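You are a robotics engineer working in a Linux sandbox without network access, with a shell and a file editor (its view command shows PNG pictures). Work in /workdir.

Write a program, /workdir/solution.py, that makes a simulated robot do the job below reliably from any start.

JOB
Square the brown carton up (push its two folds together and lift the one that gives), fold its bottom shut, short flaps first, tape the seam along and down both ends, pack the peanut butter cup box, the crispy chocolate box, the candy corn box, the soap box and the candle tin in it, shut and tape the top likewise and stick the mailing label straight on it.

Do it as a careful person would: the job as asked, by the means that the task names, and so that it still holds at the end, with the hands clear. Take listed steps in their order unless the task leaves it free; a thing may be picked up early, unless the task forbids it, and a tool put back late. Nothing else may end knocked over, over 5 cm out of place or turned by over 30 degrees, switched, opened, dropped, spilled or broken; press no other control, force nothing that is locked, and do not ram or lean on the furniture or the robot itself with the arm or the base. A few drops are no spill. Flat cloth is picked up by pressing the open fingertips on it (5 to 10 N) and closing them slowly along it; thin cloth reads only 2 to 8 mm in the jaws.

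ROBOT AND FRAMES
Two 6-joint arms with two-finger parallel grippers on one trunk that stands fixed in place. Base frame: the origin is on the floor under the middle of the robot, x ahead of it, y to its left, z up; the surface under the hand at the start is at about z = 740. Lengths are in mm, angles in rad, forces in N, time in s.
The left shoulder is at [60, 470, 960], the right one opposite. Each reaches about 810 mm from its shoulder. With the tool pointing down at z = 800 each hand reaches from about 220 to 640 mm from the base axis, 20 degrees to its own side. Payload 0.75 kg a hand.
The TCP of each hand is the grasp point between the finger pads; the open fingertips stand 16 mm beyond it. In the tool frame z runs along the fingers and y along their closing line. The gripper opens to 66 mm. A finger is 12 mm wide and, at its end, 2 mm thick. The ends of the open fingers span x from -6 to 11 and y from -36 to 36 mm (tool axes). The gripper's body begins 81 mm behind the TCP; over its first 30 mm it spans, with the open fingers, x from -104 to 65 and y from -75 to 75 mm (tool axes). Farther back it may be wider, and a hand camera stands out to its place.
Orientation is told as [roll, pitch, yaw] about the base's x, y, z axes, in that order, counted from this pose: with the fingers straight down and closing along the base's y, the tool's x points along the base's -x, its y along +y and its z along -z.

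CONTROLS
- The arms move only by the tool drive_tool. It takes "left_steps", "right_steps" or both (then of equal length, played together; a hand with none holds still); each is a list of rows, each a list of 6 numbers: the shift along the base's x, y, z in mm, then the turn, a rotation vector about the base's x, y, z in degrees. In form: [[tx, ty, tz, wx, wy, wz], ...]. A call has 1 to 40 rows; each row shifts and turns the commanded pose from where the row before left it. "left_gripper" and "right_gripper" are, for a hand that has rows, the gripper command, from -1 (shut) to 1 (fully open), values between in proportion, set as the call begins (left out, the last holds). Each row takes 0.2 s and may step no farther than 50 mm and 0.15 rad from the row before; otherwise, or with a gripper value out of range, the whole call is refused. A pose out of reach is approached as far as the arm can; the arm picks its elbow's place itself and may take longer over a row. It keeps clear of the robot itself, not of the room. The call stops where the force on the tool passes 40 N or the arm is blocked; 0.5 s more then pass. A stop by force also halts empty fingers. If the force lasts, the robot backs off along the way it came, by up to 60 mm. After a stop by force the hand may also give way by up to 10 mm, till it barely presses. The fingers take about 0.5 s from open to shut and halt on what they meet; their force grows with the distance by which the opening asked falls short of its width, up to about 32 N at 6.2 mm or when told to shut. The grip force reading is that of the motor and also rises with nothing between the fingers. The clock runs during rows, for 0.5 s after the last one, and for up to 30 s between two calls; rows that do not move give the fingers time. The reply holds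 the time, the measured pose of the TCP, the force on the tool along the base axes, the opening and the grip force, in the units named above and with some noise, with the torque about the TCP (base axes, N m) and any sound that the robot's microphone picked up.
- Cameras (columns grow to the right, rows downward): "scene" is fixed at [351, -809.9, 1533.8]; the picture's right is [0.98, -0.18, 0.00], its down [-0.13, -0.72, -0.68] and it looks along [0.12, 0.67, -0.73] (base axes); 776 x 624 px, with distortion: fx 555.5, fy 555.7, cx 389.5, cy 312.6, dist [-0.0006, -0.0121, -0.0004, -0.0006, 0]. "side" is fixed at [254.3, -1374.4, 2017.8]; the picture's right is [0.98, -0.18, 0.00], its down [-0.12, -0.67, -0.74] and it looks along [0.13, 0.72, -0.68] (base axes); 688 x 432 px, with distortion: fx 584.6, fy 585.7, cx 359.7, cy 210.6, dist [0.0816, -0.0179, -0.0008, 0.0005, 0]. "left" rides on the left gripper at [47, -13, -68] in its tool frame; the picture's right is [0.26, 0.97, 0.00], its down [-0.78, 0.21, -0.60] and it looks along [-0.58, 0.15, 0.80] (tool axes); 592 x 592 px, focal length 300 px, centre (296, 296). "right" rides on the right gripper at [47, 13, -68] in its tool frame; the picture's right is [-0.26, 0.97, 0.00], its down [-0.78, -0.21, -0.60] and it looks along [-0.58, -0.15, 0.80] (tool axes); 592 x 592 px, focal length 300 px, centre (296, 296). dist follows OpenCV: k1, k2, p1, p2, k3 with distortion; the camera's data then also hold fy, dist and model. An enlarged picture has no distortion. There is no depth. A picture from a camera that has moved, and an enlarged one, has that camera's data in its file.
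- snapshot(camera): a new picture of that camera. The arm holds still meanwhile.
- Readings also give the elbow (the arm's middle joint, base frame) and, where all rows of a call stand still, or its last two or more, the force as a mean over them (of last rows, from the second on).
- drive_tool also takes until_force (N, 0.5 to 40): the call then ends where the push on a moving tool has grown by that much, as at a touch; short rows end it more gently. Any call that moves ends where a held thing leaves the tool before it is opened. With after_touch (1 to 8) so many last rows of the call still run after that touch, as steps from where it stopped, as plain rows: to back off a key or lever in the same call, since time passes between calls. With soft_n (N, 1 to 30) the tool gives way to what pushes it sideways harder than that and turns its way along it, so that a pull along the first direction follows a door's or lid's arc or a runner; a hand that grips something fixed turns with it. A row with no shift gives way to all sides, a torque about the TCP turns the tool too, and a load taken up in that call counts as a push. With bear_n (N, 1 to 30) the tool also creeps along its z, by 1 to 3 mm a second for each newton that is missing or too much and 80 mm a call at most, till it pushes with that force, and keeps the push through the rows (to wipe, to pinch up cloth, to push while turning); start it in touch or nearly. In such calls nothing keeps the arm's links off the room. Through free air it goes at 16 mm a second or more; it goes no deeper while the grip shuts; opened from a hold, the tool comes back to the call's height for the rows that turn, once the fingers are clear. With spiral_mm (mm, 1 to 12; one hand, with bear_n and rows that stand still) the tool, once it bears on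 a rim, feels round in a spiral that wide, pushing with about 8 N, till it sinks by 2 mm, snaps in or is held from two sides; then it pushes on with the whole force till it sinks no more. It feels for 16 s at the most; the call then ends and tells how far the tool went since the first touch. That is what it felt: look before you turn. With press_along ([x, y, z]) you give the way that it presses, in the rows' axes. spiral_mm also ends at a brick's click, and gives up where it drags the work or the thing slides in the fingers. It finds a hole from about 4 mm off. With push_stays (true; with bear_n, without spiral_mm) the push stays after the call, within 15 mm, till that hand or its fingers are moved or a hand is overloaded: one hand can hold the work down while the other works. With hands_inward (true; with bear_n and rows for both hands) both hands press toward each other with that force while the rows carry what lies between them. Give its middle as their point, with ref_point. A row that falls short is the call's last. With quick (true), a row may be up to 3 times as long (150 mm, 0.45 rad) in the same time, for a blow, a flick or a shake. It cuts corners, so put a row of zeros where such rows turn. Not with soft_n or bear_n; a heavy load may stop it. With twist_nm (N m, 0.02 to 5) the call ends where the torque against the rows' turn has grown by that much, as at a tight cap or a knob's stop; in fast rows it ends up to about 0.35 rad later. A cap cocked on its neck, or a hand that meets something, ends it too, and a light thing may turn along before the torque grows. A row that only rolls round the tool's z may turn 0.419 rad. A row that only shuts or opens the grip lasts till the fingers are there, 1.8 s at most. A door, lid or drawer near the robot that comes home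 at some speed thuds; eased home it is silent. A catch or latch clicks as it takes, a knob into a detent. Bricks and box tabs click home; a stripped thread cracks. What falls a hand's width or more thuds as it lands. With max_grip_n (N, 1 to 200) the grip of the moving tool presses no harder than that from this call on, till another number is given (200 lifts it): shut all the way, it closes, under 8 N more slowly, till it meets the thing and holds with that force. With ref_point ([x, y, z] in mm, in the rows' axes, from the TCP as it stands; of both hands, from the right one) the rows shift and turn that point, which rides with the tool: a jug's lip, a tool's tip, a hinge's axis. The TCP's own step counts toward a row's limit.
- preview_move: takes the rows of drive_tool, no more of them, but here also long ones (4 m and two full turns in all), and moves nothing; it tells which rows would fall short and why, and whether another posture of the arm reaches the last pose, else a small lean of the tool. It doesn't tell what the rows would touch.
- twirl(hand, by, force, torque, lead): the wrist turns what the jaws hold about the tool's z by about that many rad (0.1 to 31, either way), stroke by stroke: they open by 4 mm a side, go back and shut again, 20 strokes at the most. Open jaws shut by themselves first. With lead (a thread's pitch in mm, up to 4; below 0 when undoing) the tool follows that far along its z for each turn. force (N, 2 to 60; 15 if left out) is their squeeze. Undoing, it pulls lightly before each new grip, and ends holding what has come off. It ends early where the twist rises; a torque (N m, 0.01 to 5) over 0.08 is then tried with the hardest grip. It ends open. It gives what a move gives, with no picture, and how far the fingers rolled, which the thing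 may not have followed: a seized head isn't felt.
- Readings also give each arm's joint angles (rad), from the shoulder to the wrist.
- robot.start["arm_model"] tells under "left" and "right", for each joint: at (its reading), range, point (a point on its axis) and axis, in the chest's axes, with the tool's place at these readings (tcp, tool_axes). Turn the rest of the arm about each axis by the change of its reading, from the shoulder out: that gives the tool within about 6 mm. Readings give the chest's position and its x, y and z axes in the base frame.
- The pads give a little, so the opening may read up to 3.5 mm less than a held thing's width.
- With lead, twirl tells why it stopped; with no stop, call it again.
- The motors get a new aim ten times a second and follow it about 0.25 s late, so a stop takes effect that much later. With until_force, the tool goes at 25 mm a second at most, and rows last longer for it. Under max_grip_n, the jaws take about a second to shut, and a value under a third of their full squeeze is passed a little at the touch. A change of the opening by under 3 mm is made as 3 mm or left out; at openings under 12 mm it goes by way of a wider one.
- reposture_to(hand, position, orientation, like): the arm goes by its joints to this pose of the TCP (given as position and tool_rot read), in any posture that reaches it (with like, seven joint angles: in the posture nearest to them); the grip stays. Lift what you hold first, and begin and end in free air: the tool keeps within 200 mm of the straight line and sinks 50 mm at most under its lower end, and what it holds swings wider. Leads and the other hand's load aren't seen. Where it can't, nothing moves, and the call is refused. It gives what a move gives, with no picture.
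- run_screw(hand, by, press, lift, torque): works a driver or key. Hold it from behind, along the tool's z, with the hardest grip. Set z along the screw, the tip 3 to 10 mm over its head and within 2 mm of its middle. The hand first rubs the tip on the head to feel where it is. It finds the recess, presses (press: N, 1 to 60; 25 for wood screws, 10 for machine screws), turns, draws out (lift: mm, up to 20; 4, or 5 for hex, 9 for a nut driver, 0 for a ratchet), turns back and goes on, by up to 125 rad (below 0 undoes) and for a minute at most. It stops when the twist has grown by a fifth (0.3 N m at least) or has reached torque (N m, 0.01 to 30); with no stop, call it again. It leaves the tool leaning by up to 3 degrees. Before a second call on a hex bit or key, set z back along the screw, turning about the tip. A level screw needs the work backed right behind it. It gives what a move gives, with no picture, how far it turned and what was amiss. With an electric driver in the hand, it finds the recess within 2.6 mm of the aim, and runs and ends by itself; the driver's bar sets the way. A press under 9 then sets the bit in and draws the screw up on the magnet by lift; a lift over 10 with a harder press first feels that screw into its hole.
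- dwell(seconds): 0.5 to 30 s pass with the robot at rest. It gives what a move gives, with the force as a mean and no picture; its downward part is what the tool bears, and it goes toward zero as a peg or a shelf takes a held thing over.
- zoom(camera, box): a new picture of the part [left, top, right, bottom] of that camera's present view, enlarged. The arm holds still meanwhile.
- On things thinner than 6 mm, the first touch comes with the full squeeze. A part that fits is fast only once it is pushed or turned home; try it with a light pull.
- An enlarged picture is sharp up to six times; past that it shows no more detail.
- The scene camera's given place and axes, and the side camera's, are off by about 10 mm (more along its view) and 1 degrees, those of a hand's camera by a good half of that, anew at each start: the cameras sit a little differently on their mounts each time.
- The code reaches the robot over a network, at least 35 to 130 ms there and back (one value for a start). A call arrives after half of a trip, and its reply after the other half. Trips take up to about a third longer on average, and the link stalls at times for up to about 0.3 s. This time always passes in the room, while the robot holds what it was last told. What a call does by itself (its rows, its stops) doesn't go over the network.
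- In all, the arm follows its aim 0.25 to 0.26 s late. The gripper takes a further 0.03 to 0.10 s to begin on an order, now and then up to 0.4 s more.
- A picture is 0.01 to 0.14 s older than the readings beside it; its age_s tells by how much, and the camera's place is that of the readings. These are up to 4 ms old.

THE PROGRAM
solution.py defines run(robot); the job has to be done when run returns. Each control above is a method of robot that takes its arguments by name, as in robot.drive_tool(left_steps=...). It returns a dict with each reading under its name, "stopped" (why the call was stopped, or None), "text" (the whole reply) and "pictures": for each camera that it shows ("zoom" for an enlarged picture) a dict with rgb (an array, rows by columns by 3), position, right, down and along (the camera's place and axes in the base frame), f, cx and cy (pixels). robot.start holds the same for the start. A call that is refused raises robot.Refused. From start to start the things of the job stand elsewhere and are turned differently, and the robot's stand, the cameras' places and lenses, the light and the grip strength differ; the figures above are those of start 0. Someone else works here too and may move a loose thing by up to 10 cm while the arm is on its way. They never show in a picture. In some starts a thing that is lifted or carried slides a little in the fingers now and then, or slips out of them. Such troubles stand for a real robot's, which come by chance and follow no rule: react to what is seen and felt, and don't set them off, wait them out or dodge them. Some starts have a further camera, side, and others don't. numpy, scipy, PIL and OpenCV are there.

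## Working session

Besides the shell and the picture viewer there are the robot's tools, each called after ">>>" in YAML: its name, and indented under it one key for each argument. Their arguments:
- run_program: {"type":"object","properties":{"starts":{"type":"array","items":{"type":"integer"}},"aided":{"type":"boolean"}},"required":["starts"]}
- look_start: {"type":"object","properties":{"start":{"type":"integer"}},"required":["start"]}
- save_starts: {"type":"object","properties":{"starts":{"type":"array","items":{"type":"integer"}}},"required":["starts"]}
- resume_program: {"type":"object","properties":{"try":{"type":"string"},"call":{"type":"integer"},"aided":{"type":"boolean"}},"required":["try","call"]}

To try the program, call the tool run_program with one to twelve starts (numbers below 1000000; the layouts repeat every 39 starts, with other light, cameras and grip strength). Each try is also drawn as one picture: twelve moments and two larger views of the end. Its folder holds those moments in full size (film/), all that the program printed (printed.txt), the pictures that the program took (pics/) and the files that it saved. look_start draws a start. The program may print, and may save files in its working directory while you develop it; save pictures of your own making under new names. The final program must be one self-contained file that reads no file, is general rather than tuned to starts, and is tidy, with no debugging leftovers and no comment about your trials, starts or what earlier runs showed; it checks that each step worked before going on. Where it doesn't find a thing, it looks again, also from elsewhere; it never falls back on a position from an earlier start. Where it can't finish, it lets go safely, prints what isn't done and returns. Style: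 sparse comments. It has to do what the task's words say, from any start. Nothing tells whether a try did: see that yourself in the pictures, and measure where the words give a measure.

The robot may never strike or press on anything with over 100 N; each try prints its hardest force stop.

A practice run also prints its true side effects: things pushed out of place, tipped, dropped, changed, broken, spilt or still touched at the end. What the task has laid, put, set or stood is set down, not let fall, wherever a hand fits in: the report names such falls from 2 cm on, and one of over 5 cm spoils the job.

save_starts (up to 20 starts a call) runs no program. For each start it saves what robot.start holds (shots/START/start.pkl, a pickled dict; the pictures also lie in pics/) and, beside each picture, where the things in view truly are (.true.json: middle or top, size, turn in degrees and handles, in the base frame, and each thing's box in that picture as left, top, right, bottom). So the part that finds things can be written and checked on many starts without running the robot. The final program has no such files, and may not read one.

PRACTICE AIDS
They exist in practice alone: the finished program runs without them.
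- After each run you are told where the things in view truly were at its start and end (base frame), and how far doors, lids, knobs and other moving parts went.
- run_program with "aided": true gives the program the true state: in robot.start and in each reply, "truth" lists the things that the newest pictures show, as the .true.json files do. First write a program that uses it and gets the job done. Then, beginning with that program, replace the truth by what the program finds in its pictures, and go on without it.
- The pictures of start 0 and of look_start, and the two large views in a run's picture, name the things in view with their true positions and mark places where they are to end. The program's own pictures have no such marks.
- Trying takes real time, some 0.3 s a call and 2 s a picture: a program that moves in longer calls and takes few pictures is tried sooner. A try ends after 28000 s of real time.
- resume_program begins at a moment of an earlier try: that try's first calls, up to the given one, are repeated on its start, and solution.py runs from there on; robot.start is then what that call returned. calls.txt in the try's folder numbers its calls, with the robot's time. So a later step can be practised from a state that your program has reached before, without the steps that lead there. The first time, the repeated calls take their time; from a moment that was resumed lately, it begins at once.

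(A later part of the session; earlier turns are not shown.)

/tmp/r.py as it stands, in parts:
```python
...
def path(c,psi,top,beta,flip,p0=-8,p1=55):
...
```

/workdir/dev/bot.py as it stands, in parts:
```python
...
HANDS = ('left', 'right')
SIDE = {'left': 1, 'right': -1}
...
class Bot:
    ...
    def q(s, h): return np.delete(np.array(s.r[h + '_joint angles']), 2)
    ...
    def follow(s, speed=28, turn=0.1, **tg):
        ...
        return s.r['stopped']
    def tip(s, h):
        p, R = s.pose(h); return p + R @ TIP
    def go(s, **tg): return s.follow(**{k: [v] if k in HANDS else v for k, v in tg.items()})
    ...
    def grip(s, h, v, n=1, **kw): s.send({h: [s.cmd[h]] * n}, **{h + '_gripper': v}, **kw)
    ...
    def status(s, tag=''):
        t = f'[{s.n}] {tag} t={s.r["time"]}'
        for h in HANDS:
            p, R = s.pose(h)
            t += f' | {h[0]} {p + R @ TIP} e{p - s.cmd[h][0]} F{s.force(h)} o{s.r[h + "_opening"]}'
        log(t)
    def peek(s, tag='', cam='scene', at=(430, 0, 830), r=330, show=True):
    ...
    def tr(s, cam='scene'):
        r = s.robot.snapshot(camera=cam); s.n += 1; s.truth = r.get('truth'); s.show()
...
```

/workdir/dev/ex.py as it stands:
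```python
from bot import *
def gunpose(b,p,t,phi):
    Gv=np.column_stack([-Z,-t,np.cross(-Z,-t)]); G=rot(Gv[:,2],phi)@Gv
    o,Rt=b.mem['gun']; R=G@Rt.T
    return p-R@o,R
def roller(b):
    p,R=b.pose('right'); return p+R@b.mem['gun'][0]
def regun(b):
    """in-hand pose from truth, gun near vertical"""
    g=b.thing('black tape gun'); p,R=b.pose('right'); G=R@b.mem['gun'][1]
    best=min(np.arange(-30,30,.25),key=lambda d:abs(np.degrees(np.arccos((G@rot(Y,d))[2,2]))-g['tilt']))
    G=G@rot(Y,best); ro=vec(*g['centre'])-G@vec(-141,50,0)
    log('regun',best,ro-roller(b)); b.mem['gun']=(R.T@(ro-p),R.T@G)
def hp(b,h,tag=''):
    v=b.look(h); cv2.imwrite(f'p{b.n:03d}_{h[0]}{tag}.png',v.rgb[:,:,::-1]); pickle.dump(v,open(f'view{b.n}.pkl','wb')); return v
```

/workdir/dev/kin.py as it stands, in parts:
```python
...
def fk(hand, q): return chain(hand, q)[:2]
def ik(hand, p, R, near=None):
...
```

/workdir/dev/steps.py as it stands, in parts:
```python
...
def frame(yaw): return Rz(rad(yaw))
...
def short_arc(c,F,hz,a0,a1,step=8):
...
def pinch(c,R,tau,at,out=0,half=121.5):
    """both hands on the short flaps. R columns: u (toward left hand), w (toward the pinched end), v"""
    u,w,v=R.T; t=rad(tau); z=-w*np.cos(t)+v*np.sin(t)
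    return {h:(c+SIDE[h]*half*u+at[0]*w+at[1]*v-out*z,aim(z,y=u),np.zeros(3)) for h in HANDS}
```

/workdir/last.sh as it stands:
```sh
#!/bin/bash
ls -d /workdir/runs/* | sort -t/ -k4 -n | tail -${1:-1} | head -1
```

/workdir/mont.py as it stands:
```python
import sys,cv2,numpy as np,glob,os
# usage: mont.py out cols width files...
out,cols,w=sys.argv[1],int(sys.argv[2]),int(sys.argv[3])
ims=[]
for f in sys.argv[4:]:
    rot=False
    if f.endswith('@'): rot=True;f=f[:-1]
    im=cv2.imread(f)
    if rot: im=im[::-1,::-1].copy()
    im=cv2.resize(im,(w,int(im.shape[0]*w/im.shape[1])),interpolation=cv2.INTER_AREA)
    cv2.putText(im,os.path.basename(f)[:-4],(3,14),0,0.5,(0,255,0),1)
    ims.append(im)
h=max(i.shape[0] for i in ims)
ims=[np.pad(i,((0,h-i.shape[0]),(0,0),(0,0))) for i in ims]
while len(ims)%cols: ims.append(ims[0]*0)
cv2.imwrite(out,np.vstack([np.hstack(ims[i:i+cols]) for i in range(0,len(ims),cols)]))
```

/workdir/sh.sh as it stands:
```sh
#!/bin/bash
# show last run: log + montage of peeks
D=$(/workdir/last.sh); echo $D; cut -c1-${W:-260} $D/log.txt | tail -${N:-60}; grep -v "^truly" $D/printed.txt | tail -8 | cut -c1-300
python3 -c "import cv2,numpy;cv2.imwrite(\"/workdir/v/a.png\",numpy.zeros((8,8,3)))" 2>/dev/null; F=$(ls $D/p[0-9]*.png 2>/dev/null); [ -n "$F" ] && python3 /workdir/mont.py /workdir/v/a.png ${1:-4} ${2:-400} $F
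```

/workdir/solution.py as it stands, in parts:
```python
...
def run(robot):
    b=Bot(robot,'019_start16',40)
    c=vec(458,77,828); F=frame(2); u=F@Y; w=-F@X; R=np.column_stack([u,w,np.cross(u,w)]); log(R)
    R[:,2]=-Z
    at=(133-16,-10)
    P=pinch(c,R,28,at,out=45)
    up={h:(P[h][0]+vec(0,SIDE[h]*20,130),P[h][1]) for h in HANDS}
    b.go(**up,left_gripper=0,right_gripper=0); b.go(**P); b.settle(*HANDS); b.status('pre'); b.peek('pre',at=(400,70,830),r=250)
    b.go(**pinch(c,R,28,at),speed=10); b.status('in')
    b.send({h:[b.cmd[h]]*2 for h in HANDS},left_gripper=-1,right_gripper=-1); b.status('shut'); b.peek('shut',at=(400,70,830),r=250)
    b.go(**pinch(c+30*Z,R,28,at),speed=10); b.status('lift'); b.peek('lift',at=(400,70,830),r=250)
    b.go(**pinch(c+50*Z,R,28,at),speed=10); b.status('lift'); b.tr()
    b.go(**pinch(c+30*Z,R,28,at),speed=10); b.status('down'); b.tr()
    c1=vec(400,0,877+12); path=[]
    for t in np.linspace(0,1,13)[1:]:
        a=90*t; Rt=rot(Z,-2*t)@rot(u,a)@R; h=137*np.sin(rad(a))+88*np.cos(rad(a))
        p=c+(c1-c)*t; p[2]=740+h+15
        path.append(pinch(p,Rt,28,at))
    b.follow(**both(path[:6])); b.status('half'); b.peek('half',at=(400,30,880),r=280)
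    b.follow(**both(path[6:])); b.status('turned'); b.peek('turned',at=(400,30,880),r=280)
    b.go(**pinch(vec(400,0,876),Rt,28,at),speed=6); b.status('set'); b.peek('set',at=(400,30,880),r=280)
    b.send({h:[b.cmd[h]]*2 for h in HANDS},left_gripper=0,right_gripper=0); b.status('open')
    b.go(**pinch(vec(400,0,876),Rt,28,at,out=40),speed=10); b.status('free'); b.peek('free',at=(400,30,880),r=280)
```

```bash
cd /workdir; python3 - <<'E'
s=open('dev/bot.py').read()
s=s.replace("    def tip(s, h):","""    def swing(s, **tg):
        kw = {k: tg.pop(k) for k in list(tg) if k not in HANDS}
        q0 = {h: ik(h, *s.cmd[h][:2], s.q(h)) for h in tg}
        q1 = {h: ik(h, *tg[h][:2], kw.pop('like', None)) for h in tg}
        n = int(max(np.abs(q1[h] - q0[h]).max() for h in tg) / 0.08) + 1
        return s.follow(**{h: [fk(h, q0[h] + (q1[h] - q0[h]) * t) for t in np.arange(1, n + 1) / n] for h in tg}, **{'speed': 40, 'turn': 0.13, **kw})
    def tip(s, h):""")
open('dev/bot.py','w').write(s)
E
sed -i 's/b.go(\*\*up,/b.swing(**up,/; s/vec(400,0,87/vec(380,0,87/g' solution.py; python3 dev/mock.py -v | cut -c1-200
```

```text
  call 41  left step 0.08 margin 0.79 q [1.29, -0.08, 2.24, -1.08, 1.11, 1.8] right step 0.09 margin 0.89 q [1.33, 0.27, 1.81, -1.09, 1.12, 1.68]
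  call 42  left step 0.07 margin 0.78 q [1.35, -0.13, 2.32, -1.25, 1.12, 2.1] right step 0.08 margin 0.95 q [1.42, 0.27, 1.83, -1.27, 1.14, 2.0]
  call 43  left step 0.11 margin 0.43 q [1.37, 0.33, 2.34, -1.48, 1.03, 2.62] right step 0.08 margin 0.62 q [1.42, 0.61, 1.81, -1.41, 1.06, 2.34]
  call 45  left step 0.03 margin 0.38 q [1.23, 0.42, 2.3, -1.63, 0.98, 2.68] right step 0.02 margin 0.54 q [1.33, 0.68, 1.76, -1.49, 0.99, 2.35]
  call 46  left step 0.00 margin 0.38 q [1.23, 0.42, 2.3, -1.63, 0.98, 2.68] right step 0.00 margin 0.54 q [1.33, 0.68, 1.76, -1.49, 0.99, 2.35]
  call 48  left step 0.06 margin 0.38 q [1.23, 0.3, 2.32, -1.56, 0.98, 2.55] right step 0.05 margin 0.54 q [1.33, 0.59, 1.78, -1.44, 1.01, 2.27]
  call 50  left step 0.04 margin 0.50 q [1.23, 0.23, 2.3, -1.52, 0.98, 2.47] right step 0.03 margin 0.64 q [1.33, 0.54, 1.77, -1.41, 1.02, 2.21]
  call 52  left step 0.05 margin 0.49 q [1.23, 0.32, 2.32, -1.56, 0.98, 2.56] right step 0.04 margin 0.61 q [1.33, 0.61, 1.78, -1.45, 1.0, 2.27]
  call 54  left step 0.17 margin 0.49 q [0.95, 0.09, 1.66, -0.24, 1.2, 1.03] right step 0.12 margin 0.61 q [1.05, 0.32, 1.37, -0.31, 1.29, 1.1]
  call 56  left step 0.13 margin 0.10 q [0.69, 0.77, 0.6, 0.38, 2.1, 0.82] right step 0.07 margin 0.11 q [0.7, 0.79, 0.61, 0.31, 2.09, 0.85]
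  call 58  left step 0.05 margin 0.10 q [0.69, 0.73, 0.7, 0.36, 2.03, 0.78] right step 0.05 margin 0.11 q [0.7, 0.75, 0.71, 0.29, 2.02, 0.82]
  call 60  left step 0.00 margin 0.17 q [0.69, 0.73, 0.7, 0.36, 2.03, 0.78] right step 0.00 margin 0.18 q [0.7, 0.75, 0.71, 0.29, 2.02, 0.82]Traceback (most recent call last):
  File "/workdir/dev/mock.py", line 43, in <module>
    r=Mock(); runpy.run_path('/workdir/solution.py')['run'](r); print('mock ok',round(r.t))
              ~~~~~~~~~~~~~~~~~~~~~~~~~~~~~~~~~~~~~~~~~~~~~^^^
  File "/workdir/solution.py", line 25, in run
    b.go(**pinch(vec(380,0,876),Rt,28,at,out=40),speed=10); b.status('free'); b.peek('free',at=(400,30,880),r=280)
    ~~~~^^^^^^^^^^^^^^^^^^^^^^^^^^^^^^^^^^^^^^^^^^^^^^^^^^
  File "/workdir/dev/bot.py", line 126, in go
    def go(s, **tg): return s.follow(**{k: [v] if k in HANDS else v for k, v in tg.items()})
                            ~~~~~~~~^^^^^^^^^^^^^^^^^^^^^^^^^^^^^^^^^^^^^^^^^^^^^^^^^^^^^^^^
  File "/workdir/dev/bot.py", line 115, in follow
    s.send({h: v[i:i + 40] for h, v in paths.items()}, **kw)
    ~~~~~~^^^^^^^^^^^^^^^^^^^^^^^^^^^^^^^^^^^^^^^^^^^^^^^^^^
  File "/workdir/dev/bot.py", line 80, in send
    if margin(q) < 0: raise RuntimeError(f'{h} cannot reach {p} {R[:,2]} {q}')
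                      ^^^^^^^^^^^^^^^^^^^^^^^^^^^^^^^^^^^^^^^^^^^^^^^^^^^^^^^^
RuntimeError: left cannot reach [ 404.1  121.5 1019.5] [-0.5  0.  -0.9] None
```

```bash
cd /workdir; python3 - <<'E'
s=open('solution.py').read()
s=s.replace("pinch(vec(380,0,876),Rt,28,at,out=40)","pinch(vec(380,0,876),Rt,5,at,out=40)")
open('solution.py','w').write(s)
E
python3 dev/mock.py | cut -c1-200
```

```text
  call 56  left step 0.13 margin 0.10 q [0.69, 0.77, 0.6, 0.38, 2.1, 0.82] right step 0.07 margin 0.11 q [0.7, 0.79, 0.61, 0.31, 2.09, 0.85]
  call 58  left step 0.05 margin 0.10 q [0.69, 0.73, 0.7, 0.36, 2.03, 0.78] right step 0.05 margin 0.11 q [0.7, 0.75, 0.71, 0.29, 2.02, 0.82]
mock ok 29
```

>>> resume_program:
  try: "019_start16"
  call: 40
  aided: true

```text
start 16: the program ran to its end; ended at 98 s after 24 calls; force stops 0; side effects: none; picture: runs/023_start16/film.png
truly, at the start (base frame, mm): brown carton middle [439.0, 75.0, 742.0], turned -90.0 degrees; peanut butter cup box middle [611.0, 437.0, 760.0], turned -6.0 degrees; brown carton inside top [394.0, 75.0, 828.0], turned -90.0 degrees; crispy chocolate box middle [601.0, 345.0, 759.0], turned -4.0 degrees; candy corn box middle [477.0, 452.0, 761.0], turned -9.0 degrees; soap box middle [472.0, 359.0, 761.0], turned -6.0 degrees; candle tin middle [384.0, 408.0, 764.0], turned -96.0 degrees; mailing label middle [464.0, -469.0, 821.0], turned -90.0 degrees; brown carton back bottom flap middle [345.0, -95.0, 752.0], turned to 0.0 degrees (shut 90.0, open 0.0); brown carton front bottom flap middle [345.0, 75.0, 742.0], turned to 0.0 degrees (shut 90.0, open 0.0); brown carton left bottom flap middle [349.0, 110.0, 749.0], turned to 0.0 degrees (shut 90.0, open 0.0); brown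 carton back wall middle [439.0, -95.0, 752.0], turned to 178.0 degrees (shut 90.0, open 0.0); brown carton right bottom flap middle [349.0, -130.0, 745.0], turned to -0.0 degrees (shut 90.0, open 0.0); brown carton left wall middle [439.0, 110.0, 749.0], turned to 2.0 degrees (shut 90.0, open 0.0); brown carton right wall middle [439.0, -130.0, 745.0], turned to 2.0 degrees (shut 90.0, open 0.0); brown carton back top flap middle [533.0, -95.0, 752.0], turned to 0.0 degrees (shut 90.0, open 0.0)
truly, at the end (base frame, mm): brown carton middle [292.0, 1.0, 876.0], turned -90.0 degrees; peanut butter cup box middle [611.0, 437.0, 760.0], turned -6.0 degrees; brown carton inside top [378.0, 0.0, 921.0], turned -90.0 degrees; crispy chocolate box middle [601.0, 345.0, 759.0], turned -4.0 degrees; candy corn box middle [477.0, 452.0, 761.0], turned -9.0 degrees; soap box middle [472.0, 359.0, 761.0], turned -6.0 degrees; candle tin middle [384.0, 408.0, 764.0], turned -96.0 degrees; mailing label middle [464.0, -469.0, 821.0], turned -90.0 degrees; brown carton left bottom flap middle [379.0, 121.0, 966.0], turned to 0.6 degrees (shut 90.0, open 0.0); brown carton right bottom flap middle [378.0, -122.0, 966.0], turned to 0.1 degrees (shut 90.0, open 0.0); brown carton back bottom flap middle [464.0, -1.0, 970.0], turned to 1.4 degrees (shut 90.0, open 0.0); brown carton left wall middle [379.0, 122.0, 876.0], turned to 89.8 degrees (shut 90.0, open 0.0); brown carton right wall middle [378.0, -122.0, 876.0], turned to 89.8 degrees (shut 90.0, open 0.0); brown carton front bottom flap middle [293.0, 1.0, 970.0], turned to 1.2 degrees (shut 90.0, open 0.0); brown carton back wall middle [465.0, -1.0, 876.0], turned to 90.2 degrees (shut 90.0, open 0.0); brown carton left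 top flap middle [379.0, 122.0, 787.0], turned to -0.0 degrees (shut 90.0, open 0.0)
truly, parts that move: brown carton back bottom flap turns from 90 (shut) to 0 (open) degrees: 0 at the start, 0 to 1.7 on the way, 1.4 at the end; brown carton front bottom flap turns from 90 (shut) to 0 (open) degrees: 0 at the start, 0 to 1.3 on the way, 1.2 at the end; brown carton left bottom flap turns from 90 (shut) to 0 (open) degrees: 0 at the start, -0.7 to 0.7 on the way, 0.6 at the end; brown carton back wall turns from 90 (shut) to 0 (open) degrees: 178 at the start, 86.1 to 178 on the way, 90.2 at the end; brown carton right bottom flap turns from 90 (shut) to 0 (open) degrees: -0 at the start, -0.5 to 0.5 on the way, 0.1 at the end; brown carton left wall turns from 90 (shut) to 0 (open) degrees: 2 at the start, 2 to 93.9 on the way, 89.8 at the end; brown carton right wall turns from 90 (shut) to 0 (open) degrees: 2 at the start, 2 to 93.9 on the way, 89.8 at the end; brown carton back top flap turns from 90 (shut) to 0 (open) degrees: 0 at the start, 0 to 0 on the way, 0 at the end
```

```bash
cd /workdir; ./sh.sh 4 400
```

```text
/workdir/runs/023_start16
[40] resumed t=66.1 | l [436.2  36.9 964.9] e[-2.7 -2.9 -2.2] F[ 0.7  0.8 -2.8] o66.0 | r [ 442.2 -129.8  929.3] e[ 3.4 -1.2 -2. ] F[ 1.   0.4 -1.3] o66.0
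[[-0. -1.  0.]
 [ 1. -0.  0.]
 [ 0.  0.  1.]]
[45] pre t=79.6 | l [309.4 192.1 847.7] e[ 0.1 -1.2 -0.3] F[-0.3  0.9  0.1] o33.0 | r [317.4 -48.7 847.1] e[-0.4  0.8 -1. ] F[-0.3 -3.7  1.2] o33.0
      C [457.0, 73.0, 742.0] y-88.0 t0, back B=2, back wall=87, front B=1, left B=-0, left T=-0, left wall=93, right B=-0, right T=-0, right wall=93
[47] in t=81.4 | l [348.6 195.7 827.7] e[-0.5  0.9  0.8] F[-1.3  1.9  1.4] o33.0 | r [356.6 -48.1 826.5] e[-1.  -0.1 -0.5] F[-1.1 -4.   1.6] o33.0
[48] shut t=82.6 | l [348.9 194.9 827.5] e[-0.2  0.1  0.6] F[-1.2  2.4  2.1] o2.2 | r [356.8 -46.9 826.4] e[-0.8  1.2 -0.5] F[-1.6 -3.7  1.3] o2.5
      C [457.0, 75.0, 742.0] y-88.0 t0, back B=2, back wall=90, front B=1, left B=0, left T=-0, left wall=90, right B=-0, right T=-0, right wall=90
[50] lift t=84.1 | l [348.  194.2 855.1] e[-1.  -0.6 -1.8] F[ 1.6 -3.7 -4.2] o2.2 | r [356.9 -47.8 854. ] e[-0.6  0.2 -2.9] F[ 0.6  3.4 -3.3] o2.5
      C [456.0, 75.0, 768.0] y-88.0 t0, back B=2, back wall=90, front B=1, left B=-0, left T=-0, left wall=90, right B=-0, right T=-0, right wall=90
[52] lift t=85.3 | l [347.6 194.6 875.1] e[-1.4 -0.1 -1.8] F[ 0.1 -1.8 -3.3] o2.2 | r [356.5 -48.8 872.7] e[-1.  -0.7 -4.1] F[-0.1 -0.1 -2.9] o2.5
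      C [455.0, 75.0, 788.0] y-88.0 t1, back B=2, back wall=90, front B=1, left B=-1, left T=-0, left wall=90, right B=-0, right T=-0, right wall=90
[54] down t=86.5 | l [347.9 194.1 857. ] e[-1.1 -0.6  0.1] F[-0.4 -2.   0.9] o2.2 | r [357.6 -47.3 855.9] e[ 0.1  0.7 -1. ] F[-0.6  1.2  1. ] o2.5
      C [456.0, 76.0, 770.0] y-88.0 t0, back B=2, back wall=90, front B=1, left B=-1, left T=-0, left wall=90, right B=0, right T=-0, right wall=90
[56] half t=89.8 | l [342.2 159.3 985.9] e[ 0.1  0.6 -1.5] F[-1.8  4.2 -1.2] o2.2 | r [348.2 -81.6 986.9] e[ 2.   2.6 -0.5] F[-2.8 -6.  -1.5] o2.5
      C [355.0, 38.0, 852.0] y-88.0 t46, back B=2, back wall=91, front B=1, left B=0, left T=-0, left wall=89, right B=0, right wall=89
[58] turned t=93.2 | l [381.3 121.7 995.4] e[ 2.3  0.3 -1.3] F[-6.8  7.7 -2.8] o2.5 | r [ 381.6 -118.8  997. ] e[2.8 2.5 0.1] F[-6.8 -7.4 -3.4] o2.5
      C [293.0, 1.0, 893.0] y-90.0 t91, back B=2, back wall=91, front B=1, left B=1, left T=-0, left wall=89, right B=0, right wall=89
[60] set t=94.6 | l [382.9 122.1 981.6] e[3.9 0.8 1. ] F[ 7.  -4.8  6.9] o2.5 | r [ 380.8 -119.   982.5] e[1.9 2.3 1.7] F[8.9 4.5 4.9] o2.5
      C [294.0, 0.0, 878.0] y-90.0 t91, back B=2, back wall=90, front B=1, left B=1, left T=-0, left wall=90, right B=0, right wall=90
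[62] open t=96.5 | l [383.2 121.9 980.3] e[ 4.2  0.5 -0.3] F[ 4.9 -3.5  2.4] o33.5 | r [ 380.7 -119.   977.7] e[ 1.9  2.3 -3.2] F[5.3 3.6 1. ] o33.5
[63] free t=98.1 | l [ 389.   117.1 1014.6] e[ 0.8 -4.4 -2.6] F[ 6.1 -5.4  2.4] o33.5 | r [ 388.1 -115.4 1015.7] e[ 0.2  5.9 -1.7] F[6.9 6.4 2.3] o33.5
      C [292.0, 1.0, 876.0] y-90.0 t90, back B=1, back wall=90, front B=1, left B=1, left T=-0, left wall=90, right B=0, right wall=90
```

View /workdir/v/a.png

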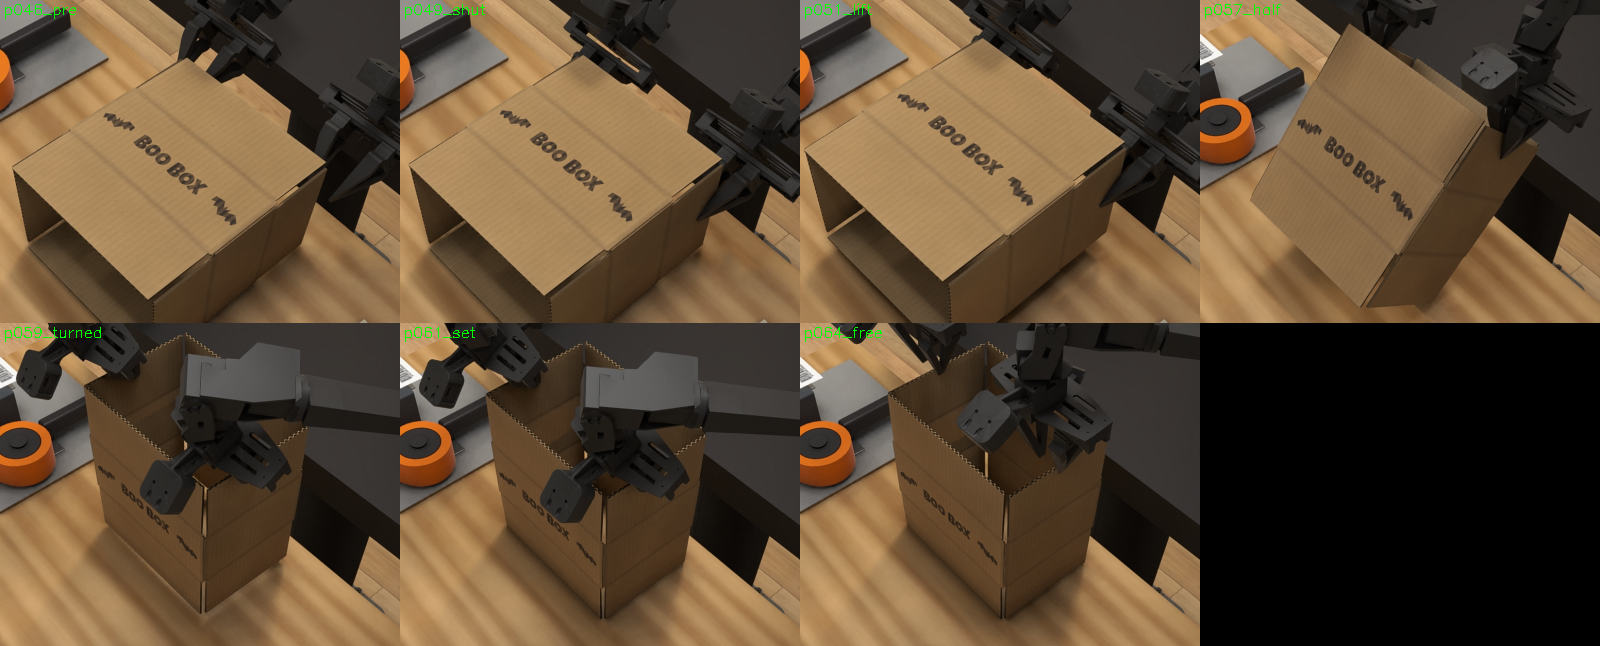

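```bash
cd /workdir
cat > solution.py <<'E'
import sys; sys.path.insert(0,'/workdir/dev')
from steps import *
def run(robot):
    b=Bot(robot,'023_start16',63)
    c=vec(378,0,876); F=frame(0); hz=923
    A=short_arc(c,F,hz,0,8)
    b.go(**{h:(b.cmd[h][0]+vec(0,SIDE[h]*60,10),b.cmd[h][1]) for h in HANDS})
    b.swing(**{h:(A[h][0][0]+vec(0,SIDE[h]*25,10),A[h][0][1]) for h in HANDS},left_gripper=-.3,right_gripper=-.3)
    b.follow(**short_arc(c,F,hz,0,45)); b.status('45'); b.peek('45',at=(400,0,900),r=250)
    b.follow(**short_arc(c,F,hz,45,90)); b.status('90'); b.peek('90',at=(400,0,900),r=250)
    b.follow(**short_arc(c,F,hz,90,135)); b.status('135'); b.peek('135',at=(400,0,900),r=250)
    b.follow(**short_arc(c,F,hz,135,60)); b.status('60'); b.peek('60',at=(400,0,900),r=250)
    b.follow(**short_arc(c,F,hz,60,135)); b.status('135'); b.grip('left',-.3,25); b.tr()
    b.follow(**short_arc(c,F,hz,135,50)); b.status('50'); b.peek('50',at=(400,0,900),r=250)
    b.grip('left',-.3,25); b.tr()
E
python3 dev/mock.py | cut -c1-200
```

```text
mock ok 33
```

>>> resume_program:
  try: "023_start16"
  call: 63
  aided: true

```text
start 16: the program ran to its end; ended at 132 s after 17 calls; force stops 0; side effects: none; picture: runs/024_start16/film.png
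truly, at the start (base frame, mm): brown carton middle [439.0, 75.0, 742.0], turned -90.0 degrees; peanut butter cup box middle [611.0, 437.0, 760.0], turned -6.0 degrees; brown carton inside top [394.0, 75.0, 828.0], turned -90.0 degrees; crispy chocolate box middle [601.0, 345.0, 759.0], turned -4.0 degrees; candy corn box middle [477.0, 452.0, 761.0], turned -9.0 degrees; soap box middle [472.0, 359.0, 761.0], turned -6.0 degrees; candle tin middle [384.0, 408.0, 764.0], turned -96.0 degrees; mailing label middle [464.0, -469.0, 821.0], turned -90.0 degrees; brown carton back bottom flap middle [345.0, -95.0, 752.0], turned to 0.0 degrees (shut 90.0, open 0.0); brown carton front bottom flap middle [345.0, 75.0, 742.0], turned to 0.0 degrees (shut 90.0, open 0.0); brown carton left bottom flap middle [349.0, 110.0, 749.0], turned to 0.0 degrees (shut 90.0, open 0.0); brown carton back wall middle [439.0, -95.0, 752.0], turned to 178.0 degrees (shut 90.0, open 0.0); brown carton right bottom flap middle [349.0, -130.0, 745.0], turned to -0.0 degrees (shut 90.0, open 0.0); brown carton left wall middle [439.0, 110.0, 749.0], turned to 2.0 degrees (shut 90.0, open 0.0); brown carton right wall middle [439.0, -130.0, 745.0], turned to 2.0 degrees (shut 90.0, open 0.0); brown carton back top flap middle [533.0, -95.0, 752.0], turned to 0.0 degrees (shut 90.0, open 0.0)
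truly, at the end (base frame, mm): brown carton middle [286.0, 7.0, 876.0], turned -91.0 degrees; peanut butter cup box middle [611.0, 437.0, 760.0], turned -6.0 degrees; brown carton inside top [373.0, 5.0, 921.0], turned -91.0 degrees; crispy chocolate box middle [601.0, 345.0, 759.0], turned -4.0 degrees; candy corn box middle [477.0, 452.0, 761.0], turned -9.0 degrees; soap box middle [472.0, 359.0, 761.0], turned -6.0 degrees; candle tin middle [384.0, 408.0, 764.0], turned -96.0 degrees; mailing label middle [464.0, -469.0, 821.0], turned -90.0 degrees; brown carton left bottom flap middle [375.0, 87.0, 935.0], turned to 73.8 degrees (shut 90.0, open 0.0); brown carton right bottom flap middle [371.0, -73.0, 932.0], turned to 78.1 degrees (shut 90.0, open 0.0); brown carton right wall middle [371.0, -115.0, 876.0], turned to 90.9 degrees (shut 90.0, open 0.0); brown carton left wall middle [375.0, 128.0, 876.0], turned to 90.9 degrees (shut 90.0, open 0.0); brown carton back bottom flap middle [461.0, 6.0, 970.0], turned to -0.9 degrees (shut 90.0, open 0.0); brown carton front bottom flap middle [287.0, 7.0, 970.0], turned to 0.8 degrees (shut 90.0, open 0.0); brown carton back wall middle [460.0, 6.0, 876.0], turned to 89.1 degrees (shut 90.0, open 0.0); brown carton left top flap middle [375.0, 128.0, 787.0], turned to -0.0 degrees (shut 90.0, open 0.0)
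truly, parts that move: brown carton back bottom flap turns from 90 (shut) to 0 (open) degrees: 0 at the start, -0.9 to 1.7 on the way, -0.9 at the end; brown carton front bottom flap turns from 90 (shut) to 0 (open) degrees: 0 at the start, 0 to 1.3 on the way, 0.8 at the end; brown carton left bottom flap turns from 90 (shut) to 0 (open) degrees: 0 at the start, -0.7 to 127.2 on the way, 73.8 at the end; brown carton back wall turns from 90 (shut) to 0 (open) degrees: 178 at the start, 86.1 to 178 on the way, 89.1 at the end; brown carton right bottom flap turns from 90 (shut) to 0 (open) degrees: -0 at the start, -0.5 to 132 on the way, 78.1 at the end; brown carton left wall turns from 90 (shut) to 0 (open) degrees: 2 at the start, 2 to 93.9 on the way, 90.9 at the end; brown carton right wall turns from 90 (shut) to 0 (open) degrees: 2 at the start, 2 to 93.9 on the way, 90.9 at the end; brown carton back top flap turns from 90 (shut) to 0 (open) degrees: 0 at the start, 0 to 0 on the way, 0 at the end
```

```bash
cd /workdir; ./sh.sh 3 400
```

```text
/workdir/runs/024_start16
[63] resumed t=98.1 | l [ 389.   117.1 1014.6] e[ 0.8 -4.4 -2.6] F[ 6.6 -5.   2.3] o33.5 | r [ 388.1 -115.4 1015.7] e[ 0.2  5.9 -1.7] F[5.1 5.3 2.1] o33.5
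[66] 45 t=107.6 | l [388.   92.9 967.5] e[9.9 7.  3.4] F[-2.7  7.3  1.3] o23.2 | r [387.2 -89.1 968.3] e[ 9.7 -3.1  4.2] F[-2.9 -7.5  1.2] o23.5
      C [291.0, 0.0, 876.0] y-90.0 t90, back B=1, back wall=90, front B=1, left B=37, left T=-0, left wall=90, right B=37, right wall=90
[68] 90 t=109.7 | l [385.5  69.3 930.1] e[7.4 3.1 4. ] F[-3.7  5.   3.6] o23.5 | r [385.  -66.5 933.6] e[ 7.4 -0.2  7.6] F[-1.9 -3.8  4.8] o23.8
      C [288.0, 0.0, 876.0] y-90.0 t90, back B=1, back wall=90, front B=1, left B=87, left T=-0, left wall=90, right B=83, right wall=90
[70] 135 t=111.7 | l [374.8  74.3 894.2] e[-3.1 -7.9  4.4] F[ 2.2 -5.2  3. ] o23.5 | r [393.  -72.1 924.1] e[14.7  9.4 34.2] F[ 2.3  0.9 24.2] o23.5
      C [291.0, 0.0, 876.0] y-90.0 t90, back B=0, back wall=90, front B=1, left B=127, left T=-0, left wall=90, right B=93, right wall=90
[72] 60 t=114.5 | l [380.6  74.9 952.1] e[ 2.8 -1.3 -1.1] F[ 3.7 -3.8 -0.8] o23.5 | r [379.2 -71.6 954.3] e[1.9 4.7 1.2] F[ 4.1  3.6 -0.1] o23.5
      C [286.0, 5.0, 876.0] y-91.0 t90, back B=-1, back wall=88, front B=1, left B=67, left T=-0, left wall=92, right B=55, right wall=92
[74] 135 t=117.5 | l [376.6  76.  894.6] e[-1.3 -6.2  4.8] F[ 1.5 -3.5  3.1] o23.5 | r [372.4 -71.3 896.9] e[-4.9 11.1  7.1] F[1.2 5.1 3.8] o23.5
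      C [285.0, 7.0, 876.0] y-91.0 t90, back B=-1, back wall=89, front B=1, left B=125, left wall=91, right B=132, right T=-0, right wall=91
[77] 50 t=126.2 | l [380.1  81.2 960.7] e[ 2.2 -1.2 -0. ] F[ 3.6 -4.4 -0.4] o23.5 | r [380.  -78.2 962.4] e[2.7 4.3 1.6] F[ 3.8  3.  -0.5] o23.5
      C [286.0, 7.0, 876.0] y-91.0 t90, back B=-1, back wall=89, front B=1, left B=74, left T=-0, left wall=91, right B=78, right wall=91
      C [286.0, 7.0, 876.0] y-91.0 t90, back B=-1, back wall=89, front B=1, left B=74, left T=-0, left wall=91, right B=78, right wall=91
```

View /workdir/v/a.png

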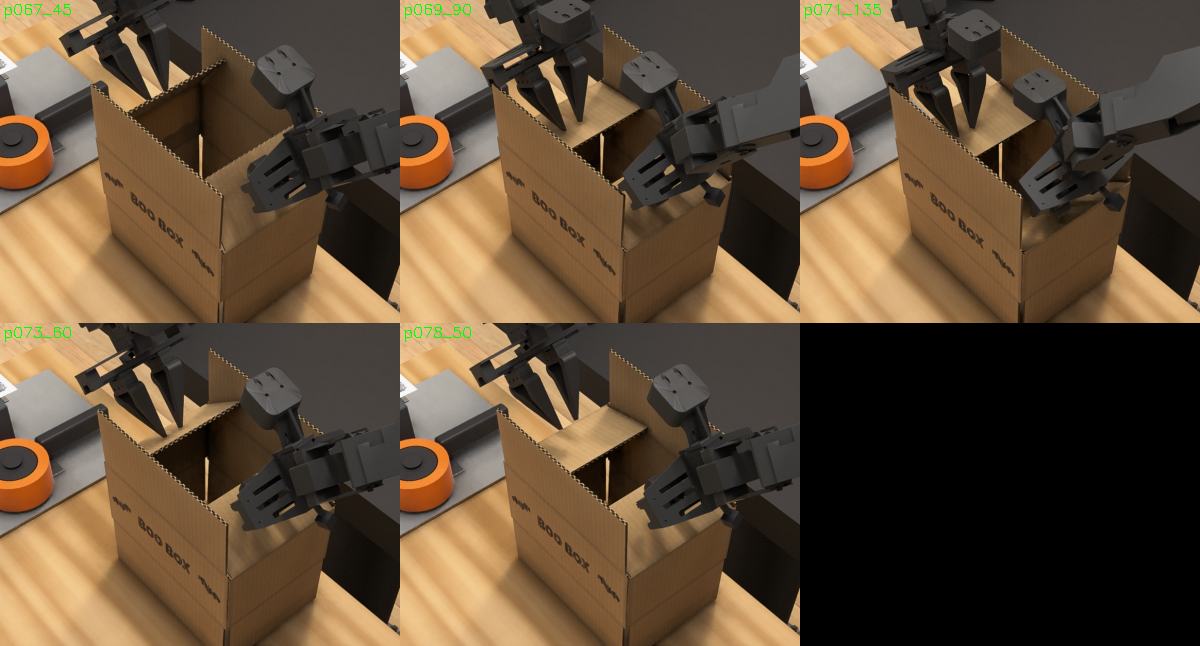

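```bash
cd /workdir; cat runs/015_start16/solution.py; cat runs/015_start16/log.txt | cut -c1-250; cat runs/016_start16/solution.py; cat runs/018_start16/solution.py; ls runs/015_start16 runs/016_start16 runs/018_start16
```

```text
import sys; sys.path.insert(0,'/workdir/dev')
from bot import *
def run(robot):
    b=Bot(robot,'007_start16',19); b.watch=['black tape gun','C']
    roller=vec(599,-376,775)
    Rg=rot(Y,-31)@R0
    g=roller+vec(-186,33,-3)
    b.go(right=(g-Rg[:,2]*90,Rg)); b.settle('right')
    b.go(right=(g,Rg),speed=12); b.settle('right'); b.status('down')
    b.grip('right',-1,5); b.status('grip')
    cv2.imwrite(f'p{b.n:03d}_h.png',b.look('right').rgb[:,:,::-1])
    p,R=b.pose('right'); b.mem['gun']=(R.T@(roller-p),R.T)
    b.shift('right',vec(0,0,120),speed=10); b.status('lift'); b.peek('lift',at=(480,-330,850),r=250)
    def gun(p,t,phi):
        Gv=np.column_stack([-Z,-t,np.cross(-Z,-t)]); G=rot(Gv[:,2],phi)@Gv
        o,Rt=b.mem['gun']; R=G@Rt.T
        return p-R@o,R
    t=vec(-np.sin(1.05),np.cos(1.05),0)
    A=vec(540,-170,0)
    print(gun(A+800*Z,t,0),gun(A+800*Z,t,30))
    b.go(right=gun(A+830*Z,t,0),speed=15,turn=0.07); b.settle('right'); b.status('vert'); b.peek('vert',at=(520,-150,900),r=250)
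    Rl=aim(vec(0.3,-0.5,-1),y=X)
    b.go(left=tip(vec(430,130,800),Rl)); b.go(left=tip(vec(430,130,742),Rl),speed=8); b.status('hold')
    b.go(right=gun(A+780*Z,t,0),speed=10); b.status(); b.go(right=gun(A+760*Z,t,0),speed=3); b.status('press'); b.peek('press',at=(520,-150,820),r=150)
    for s in (30,60,100,140):
        b.go(right=gun(A+760*Z+t*s,t,0),speed=5); b.status(f'roll{s}'); b.peek(f'r{s}',at=(490,-140,800),r=150)
[19] resumed t=23.4 | l [376.6 327.9 979.9] e[ 0.9 -2.1 -4.2] F[ 4.8 -0.9  0.8] o66.0 | r [ 376.6 -326.5  987.7] e[0.8 3.3 3.7] F[3.1 1.2 0.7] o66.0
[24] down t=30.4 | l [376.  328.9 979.5] e[ 0.2 -1.1 -4.5] F[ 3.5 -1.6  1. ] o66.0 | r [ 419.1 -342.8  756.1] e[ 1.3  0.2 -0.1] F[-1.6 -1.8  1. ] o66.0
[25] grip t=32.4 | l [376.2 329.3 979.5] e[ 0.4 -0.8 -4.5] F[ 2. -1.  1.] o66.0 | r [ 419.3 -341.6  756.6] e[1.4 1.4 0.4] F[-1.9 -0.7 -0.1] o21.8
[27] lift t=35.7 | l [375.6 329.5 979.7] e[-0.2 -0.5 -4.4] F[ 2.1 -1.1  0.5] o66.0 | r [ 411.2 -341.1  870.5] e[-6.   2.  -5.6] F[ 0.3 -0.2 -6.7] o21.8
      C [439.0, 75.0, 742.0] y-90.0 t0, back B=0, back wall=178, black tape gun [453.0, -326.0, 882.0] y0.0 t10, right B=-0, right T=-0, right wall=2
[33] vert t=46.9 | l [376.  330.1 980.7] e[ 0.1  0.1 -3.3] F[ 2.2 -1.2  1.2] o66.0 | r [ 578.9 -170.9 1010.9] e[-0.1  0.2  1.1] F[ 6.7  3.8 -6.3] o21.8
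      C [439.0, 75.0, 742.0] y-90.0 t0, back T=0, back wall=178, black tape gun [587.0, -194.0, 969.0] y59.0 t98, left B=0, left wall=2, right T=-0, right wall=2
[36] hold t=53.4 | l [433.2 124.3 758.4] e[ 3.2 -5.2 16.3] F[-9.9 11.7 29.2] o66.0 | r [ 578.  -171.2 1011. ] e[-1.1 -0.1  1.2] F[ 5.1  2.7 -6. ] o21.8
[37]  t=55.1 | l [433.9 123.5 759.2] e[ 3.9 -6.  17. ] F[-9.1  9.7 28. ] o66.0 | r [ 580.7 -174.1  967.1] e[ 1.4 -2.8  7.1] F[ 0.8 -0.2 -2.2] o21.8
[38] press t=57.1 | l [433.5 123.8 758.1] e[ 3.6 -5.7 16. ] F[-9.8  8.7 27.4] o66.0 | r [ 580.5 -174.7  950.1] e[ 1.1 -3.4 10.1] F[ 0.8  0.3 -1.1] o21.8
      C [449.0, 66.0, 742.0] y-90.0 t0, back T=0, black tape gun [588.0, -197.0, 908.0] y55.0 t99, front B=0, front T=0, left B=0, left T=0, left wall=2, right T=-0
[40] roll30 t=59.2 | l [434.2 123.2 758.7] e[ 4.2 -6.2 16.6] F[-9.1  9.3 27.6] o66.0 | r [ 556.9 -159.9  950.4] e[ 3.6 -3.5 10.3] F[ 5.9  1.4 -1.5] o21.8
      C [449.0, 65.0, 742.0] y-90.0 t0, back T=0, black tape gun [564.0, -182.0, 908.0] y56.0 t99, front B=0, front T=-0, left B=0, left T=0, left wall=2, right T=-0
[42] roll60 t=61.2 | l [434.3 123.6 757.8] e[ 4.3 -5.9 15.7] F[-9.   8.6 27.9] o66.0 | r [ 529.6 -144.3  949.5] e[ 2.3 -2.8  9.5] F[ 5.7  2.4 -1.6] o21.8
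      C [450.0, 65.0, 742.0] y-90.0 t0, back T=0, black tape gun [538.0, -167.0, 908.0] y56.0 t99, front B=0, front T=-0, left B=0, left T=0, left wall=2, right T=-0
[44] roll100 t=63.7 | l [434.3 122.3 758.4] e[ 4.2 -7.1 16.2] F[-7.7  7.4 26.8] o66.0 | r [ 495.  -125.6  949.8] e[ 2.3 -4.  10. ] F[ 4.6  1.6 -1.9] o21.8
      C [450.0, 65.0, 742.0] y-90.0 t0, back wall=178, black tape gun [502.0, -149.0, 908.0] y54.0 t98, front B=0, front T=-0, left B=0, left T=0, left wall=2, right wall=2
[46] roll140 t=66.1 | l [434.6 122.1 758.7] e[ 4.5 -7.4 16.5] F[-8.8  8.  26.2] o66.0 | r [ 462.1 -106.2  950.7] e[ 4.  -4.4 10.9] F[ 5.4  3.  -2.3] o21.8
      C [450.0, 65.0, 742.0] y-90.0 t0, back wall=178, black tape gun [469.0, -129.0, 908.0] y54.0 t98, front B=0, front T=-0, left B=0, left T=0, left wall=2, right wall=2
import sys; sys.path.insert(0,'/workdir/dev')
from ex import *
def run(robot):
    b=Bot(robot,'015_start16',33); b.watch=['black tape gun','C']
    b.tr(); regun(b)
    t=vec(-np.sin(1.05),np.cos(1.05),0)
    A=vec(530,-170,0)
    gun=lambda p,phi=0: gunpose(b,p,t,phi)
    Rl=aim(vec(0,-0.5,-1),y=X)
    b.go(left=tip(vec(430,130,800),Rl)); b.go(left=tip(vec(430,130,742),Rl),speed=8); b.status('hold')
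    b.go(right=gun(A+785*Z),speed=10); b.settle('right'); b.status(); log(roller(b)); b.tr()
    b.go(right=gun(A+752*Z),speed=3); b.status('press'); log(roller(b)); b.peek('press',at=(520,-150,820),r=150)
    for s in (30,60,100,140):
        b.go(right=gun(A+752*Z+t*s),speed=5); b.status(f'roll{s}'); log(roller(b),b.r['right_ft_torque']); b.peek(f'r{s}',at=(490,-140,800),r=150)
    b.go(right=gun(A+800*Z+t*140),speed=5); b.status(f'up'); b.peek(f'up',at=(490,-140,800),r=150)
    log(b.r['text'])
import sys; sys.path.insert(0,'/workdir/dev')
from steps import *
def run(robot):
    b=Bot(robot,'007_start16',19)
    square(b,(439,-10),0); b.peek('sq')
    T=carton(b); l,r=T['brown carton left wall'],T['brown carton right wall']
    c=(l+r)/2; c[2]=828; u=unit((l-r)*(1,1,0)); R=np.column_stack([u,Z,np.cross(u,Z)]); log(c,R)
    b.mem['c']=(c,R)
    k=-Z
    for half in (175,135):
        P=clamp(c,R,X,k,half,at=(0,15,0)); log({h:ik(h,*P[h]) for h in HANDS})
        b.go(**P,left_gripper=.5,right_gripper=.5)
    b.settle(*HANDS,tol=3)
    b.go(**clamp(c,R,X,k,115,at=(0,15,0)),speed=5); b.status('clamp'); b.peek('clamp')
    c1=vec(420,0,877); P=[]
    for f in np.linspace(0,1,19)[1:]:
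        a=f*90; z=max(c[2],740+88*np.cos(rad(a))+137*np.sin(rad(a)))+14*min(1,f*6)
        p=c+(c1-c)*f; p[2]=z
        P.append(clamp(p,rot(u,a)@R,X,k,115,at=(0,15,0)))
    b.follow(**both(P[:9])); b.status('half'); b.peek('half')
    b.follow(**both(P[9:])); b.status('turned'); b.peek('turned')
    R1=rot(u,90)@R
    b.go(**clamp(c1,R1,X,k,115,at=(0,15,0)),speed=4); b.status('down')
    b.go(**clamp(c1,R1,X,k,170,at=(0,15,0)),speed=10); b.peek('free')
runs/015_start16:
calls.txt
film
film.png
log.txt
p025_h.png
p028_lift.png
p034_vert.png
p039_press.png
p041_r30.png
p043_r60.png
p045_r100.png
p047_r140.png
pics
printed.txt
solution.py
st

runs/016_start16:
calls.txt
film
film.png
log.txt
p041_press.png
p043_r30.png
p045_r60.png
p047_r100.png
p049_r140.png
p051_up.png
pics
printed.txt
solution.py
st

runs/018_start16:
calls.txt
film
film.png
log.txt
p038_sq.png
pics
printed.txt
solution.py
st
```

```bash
cd /workdir; python3 mont.py v/a.png 3 530 runs/015_start16/p028_lift.png runs/015_start16/p034_vert.png runs/015_start16/p025_h.png runs/016_start16/p041_press.png runs/016_start16/p047_r100.png runs/016_start16/p051_up.png
```

```text
(no output)
```

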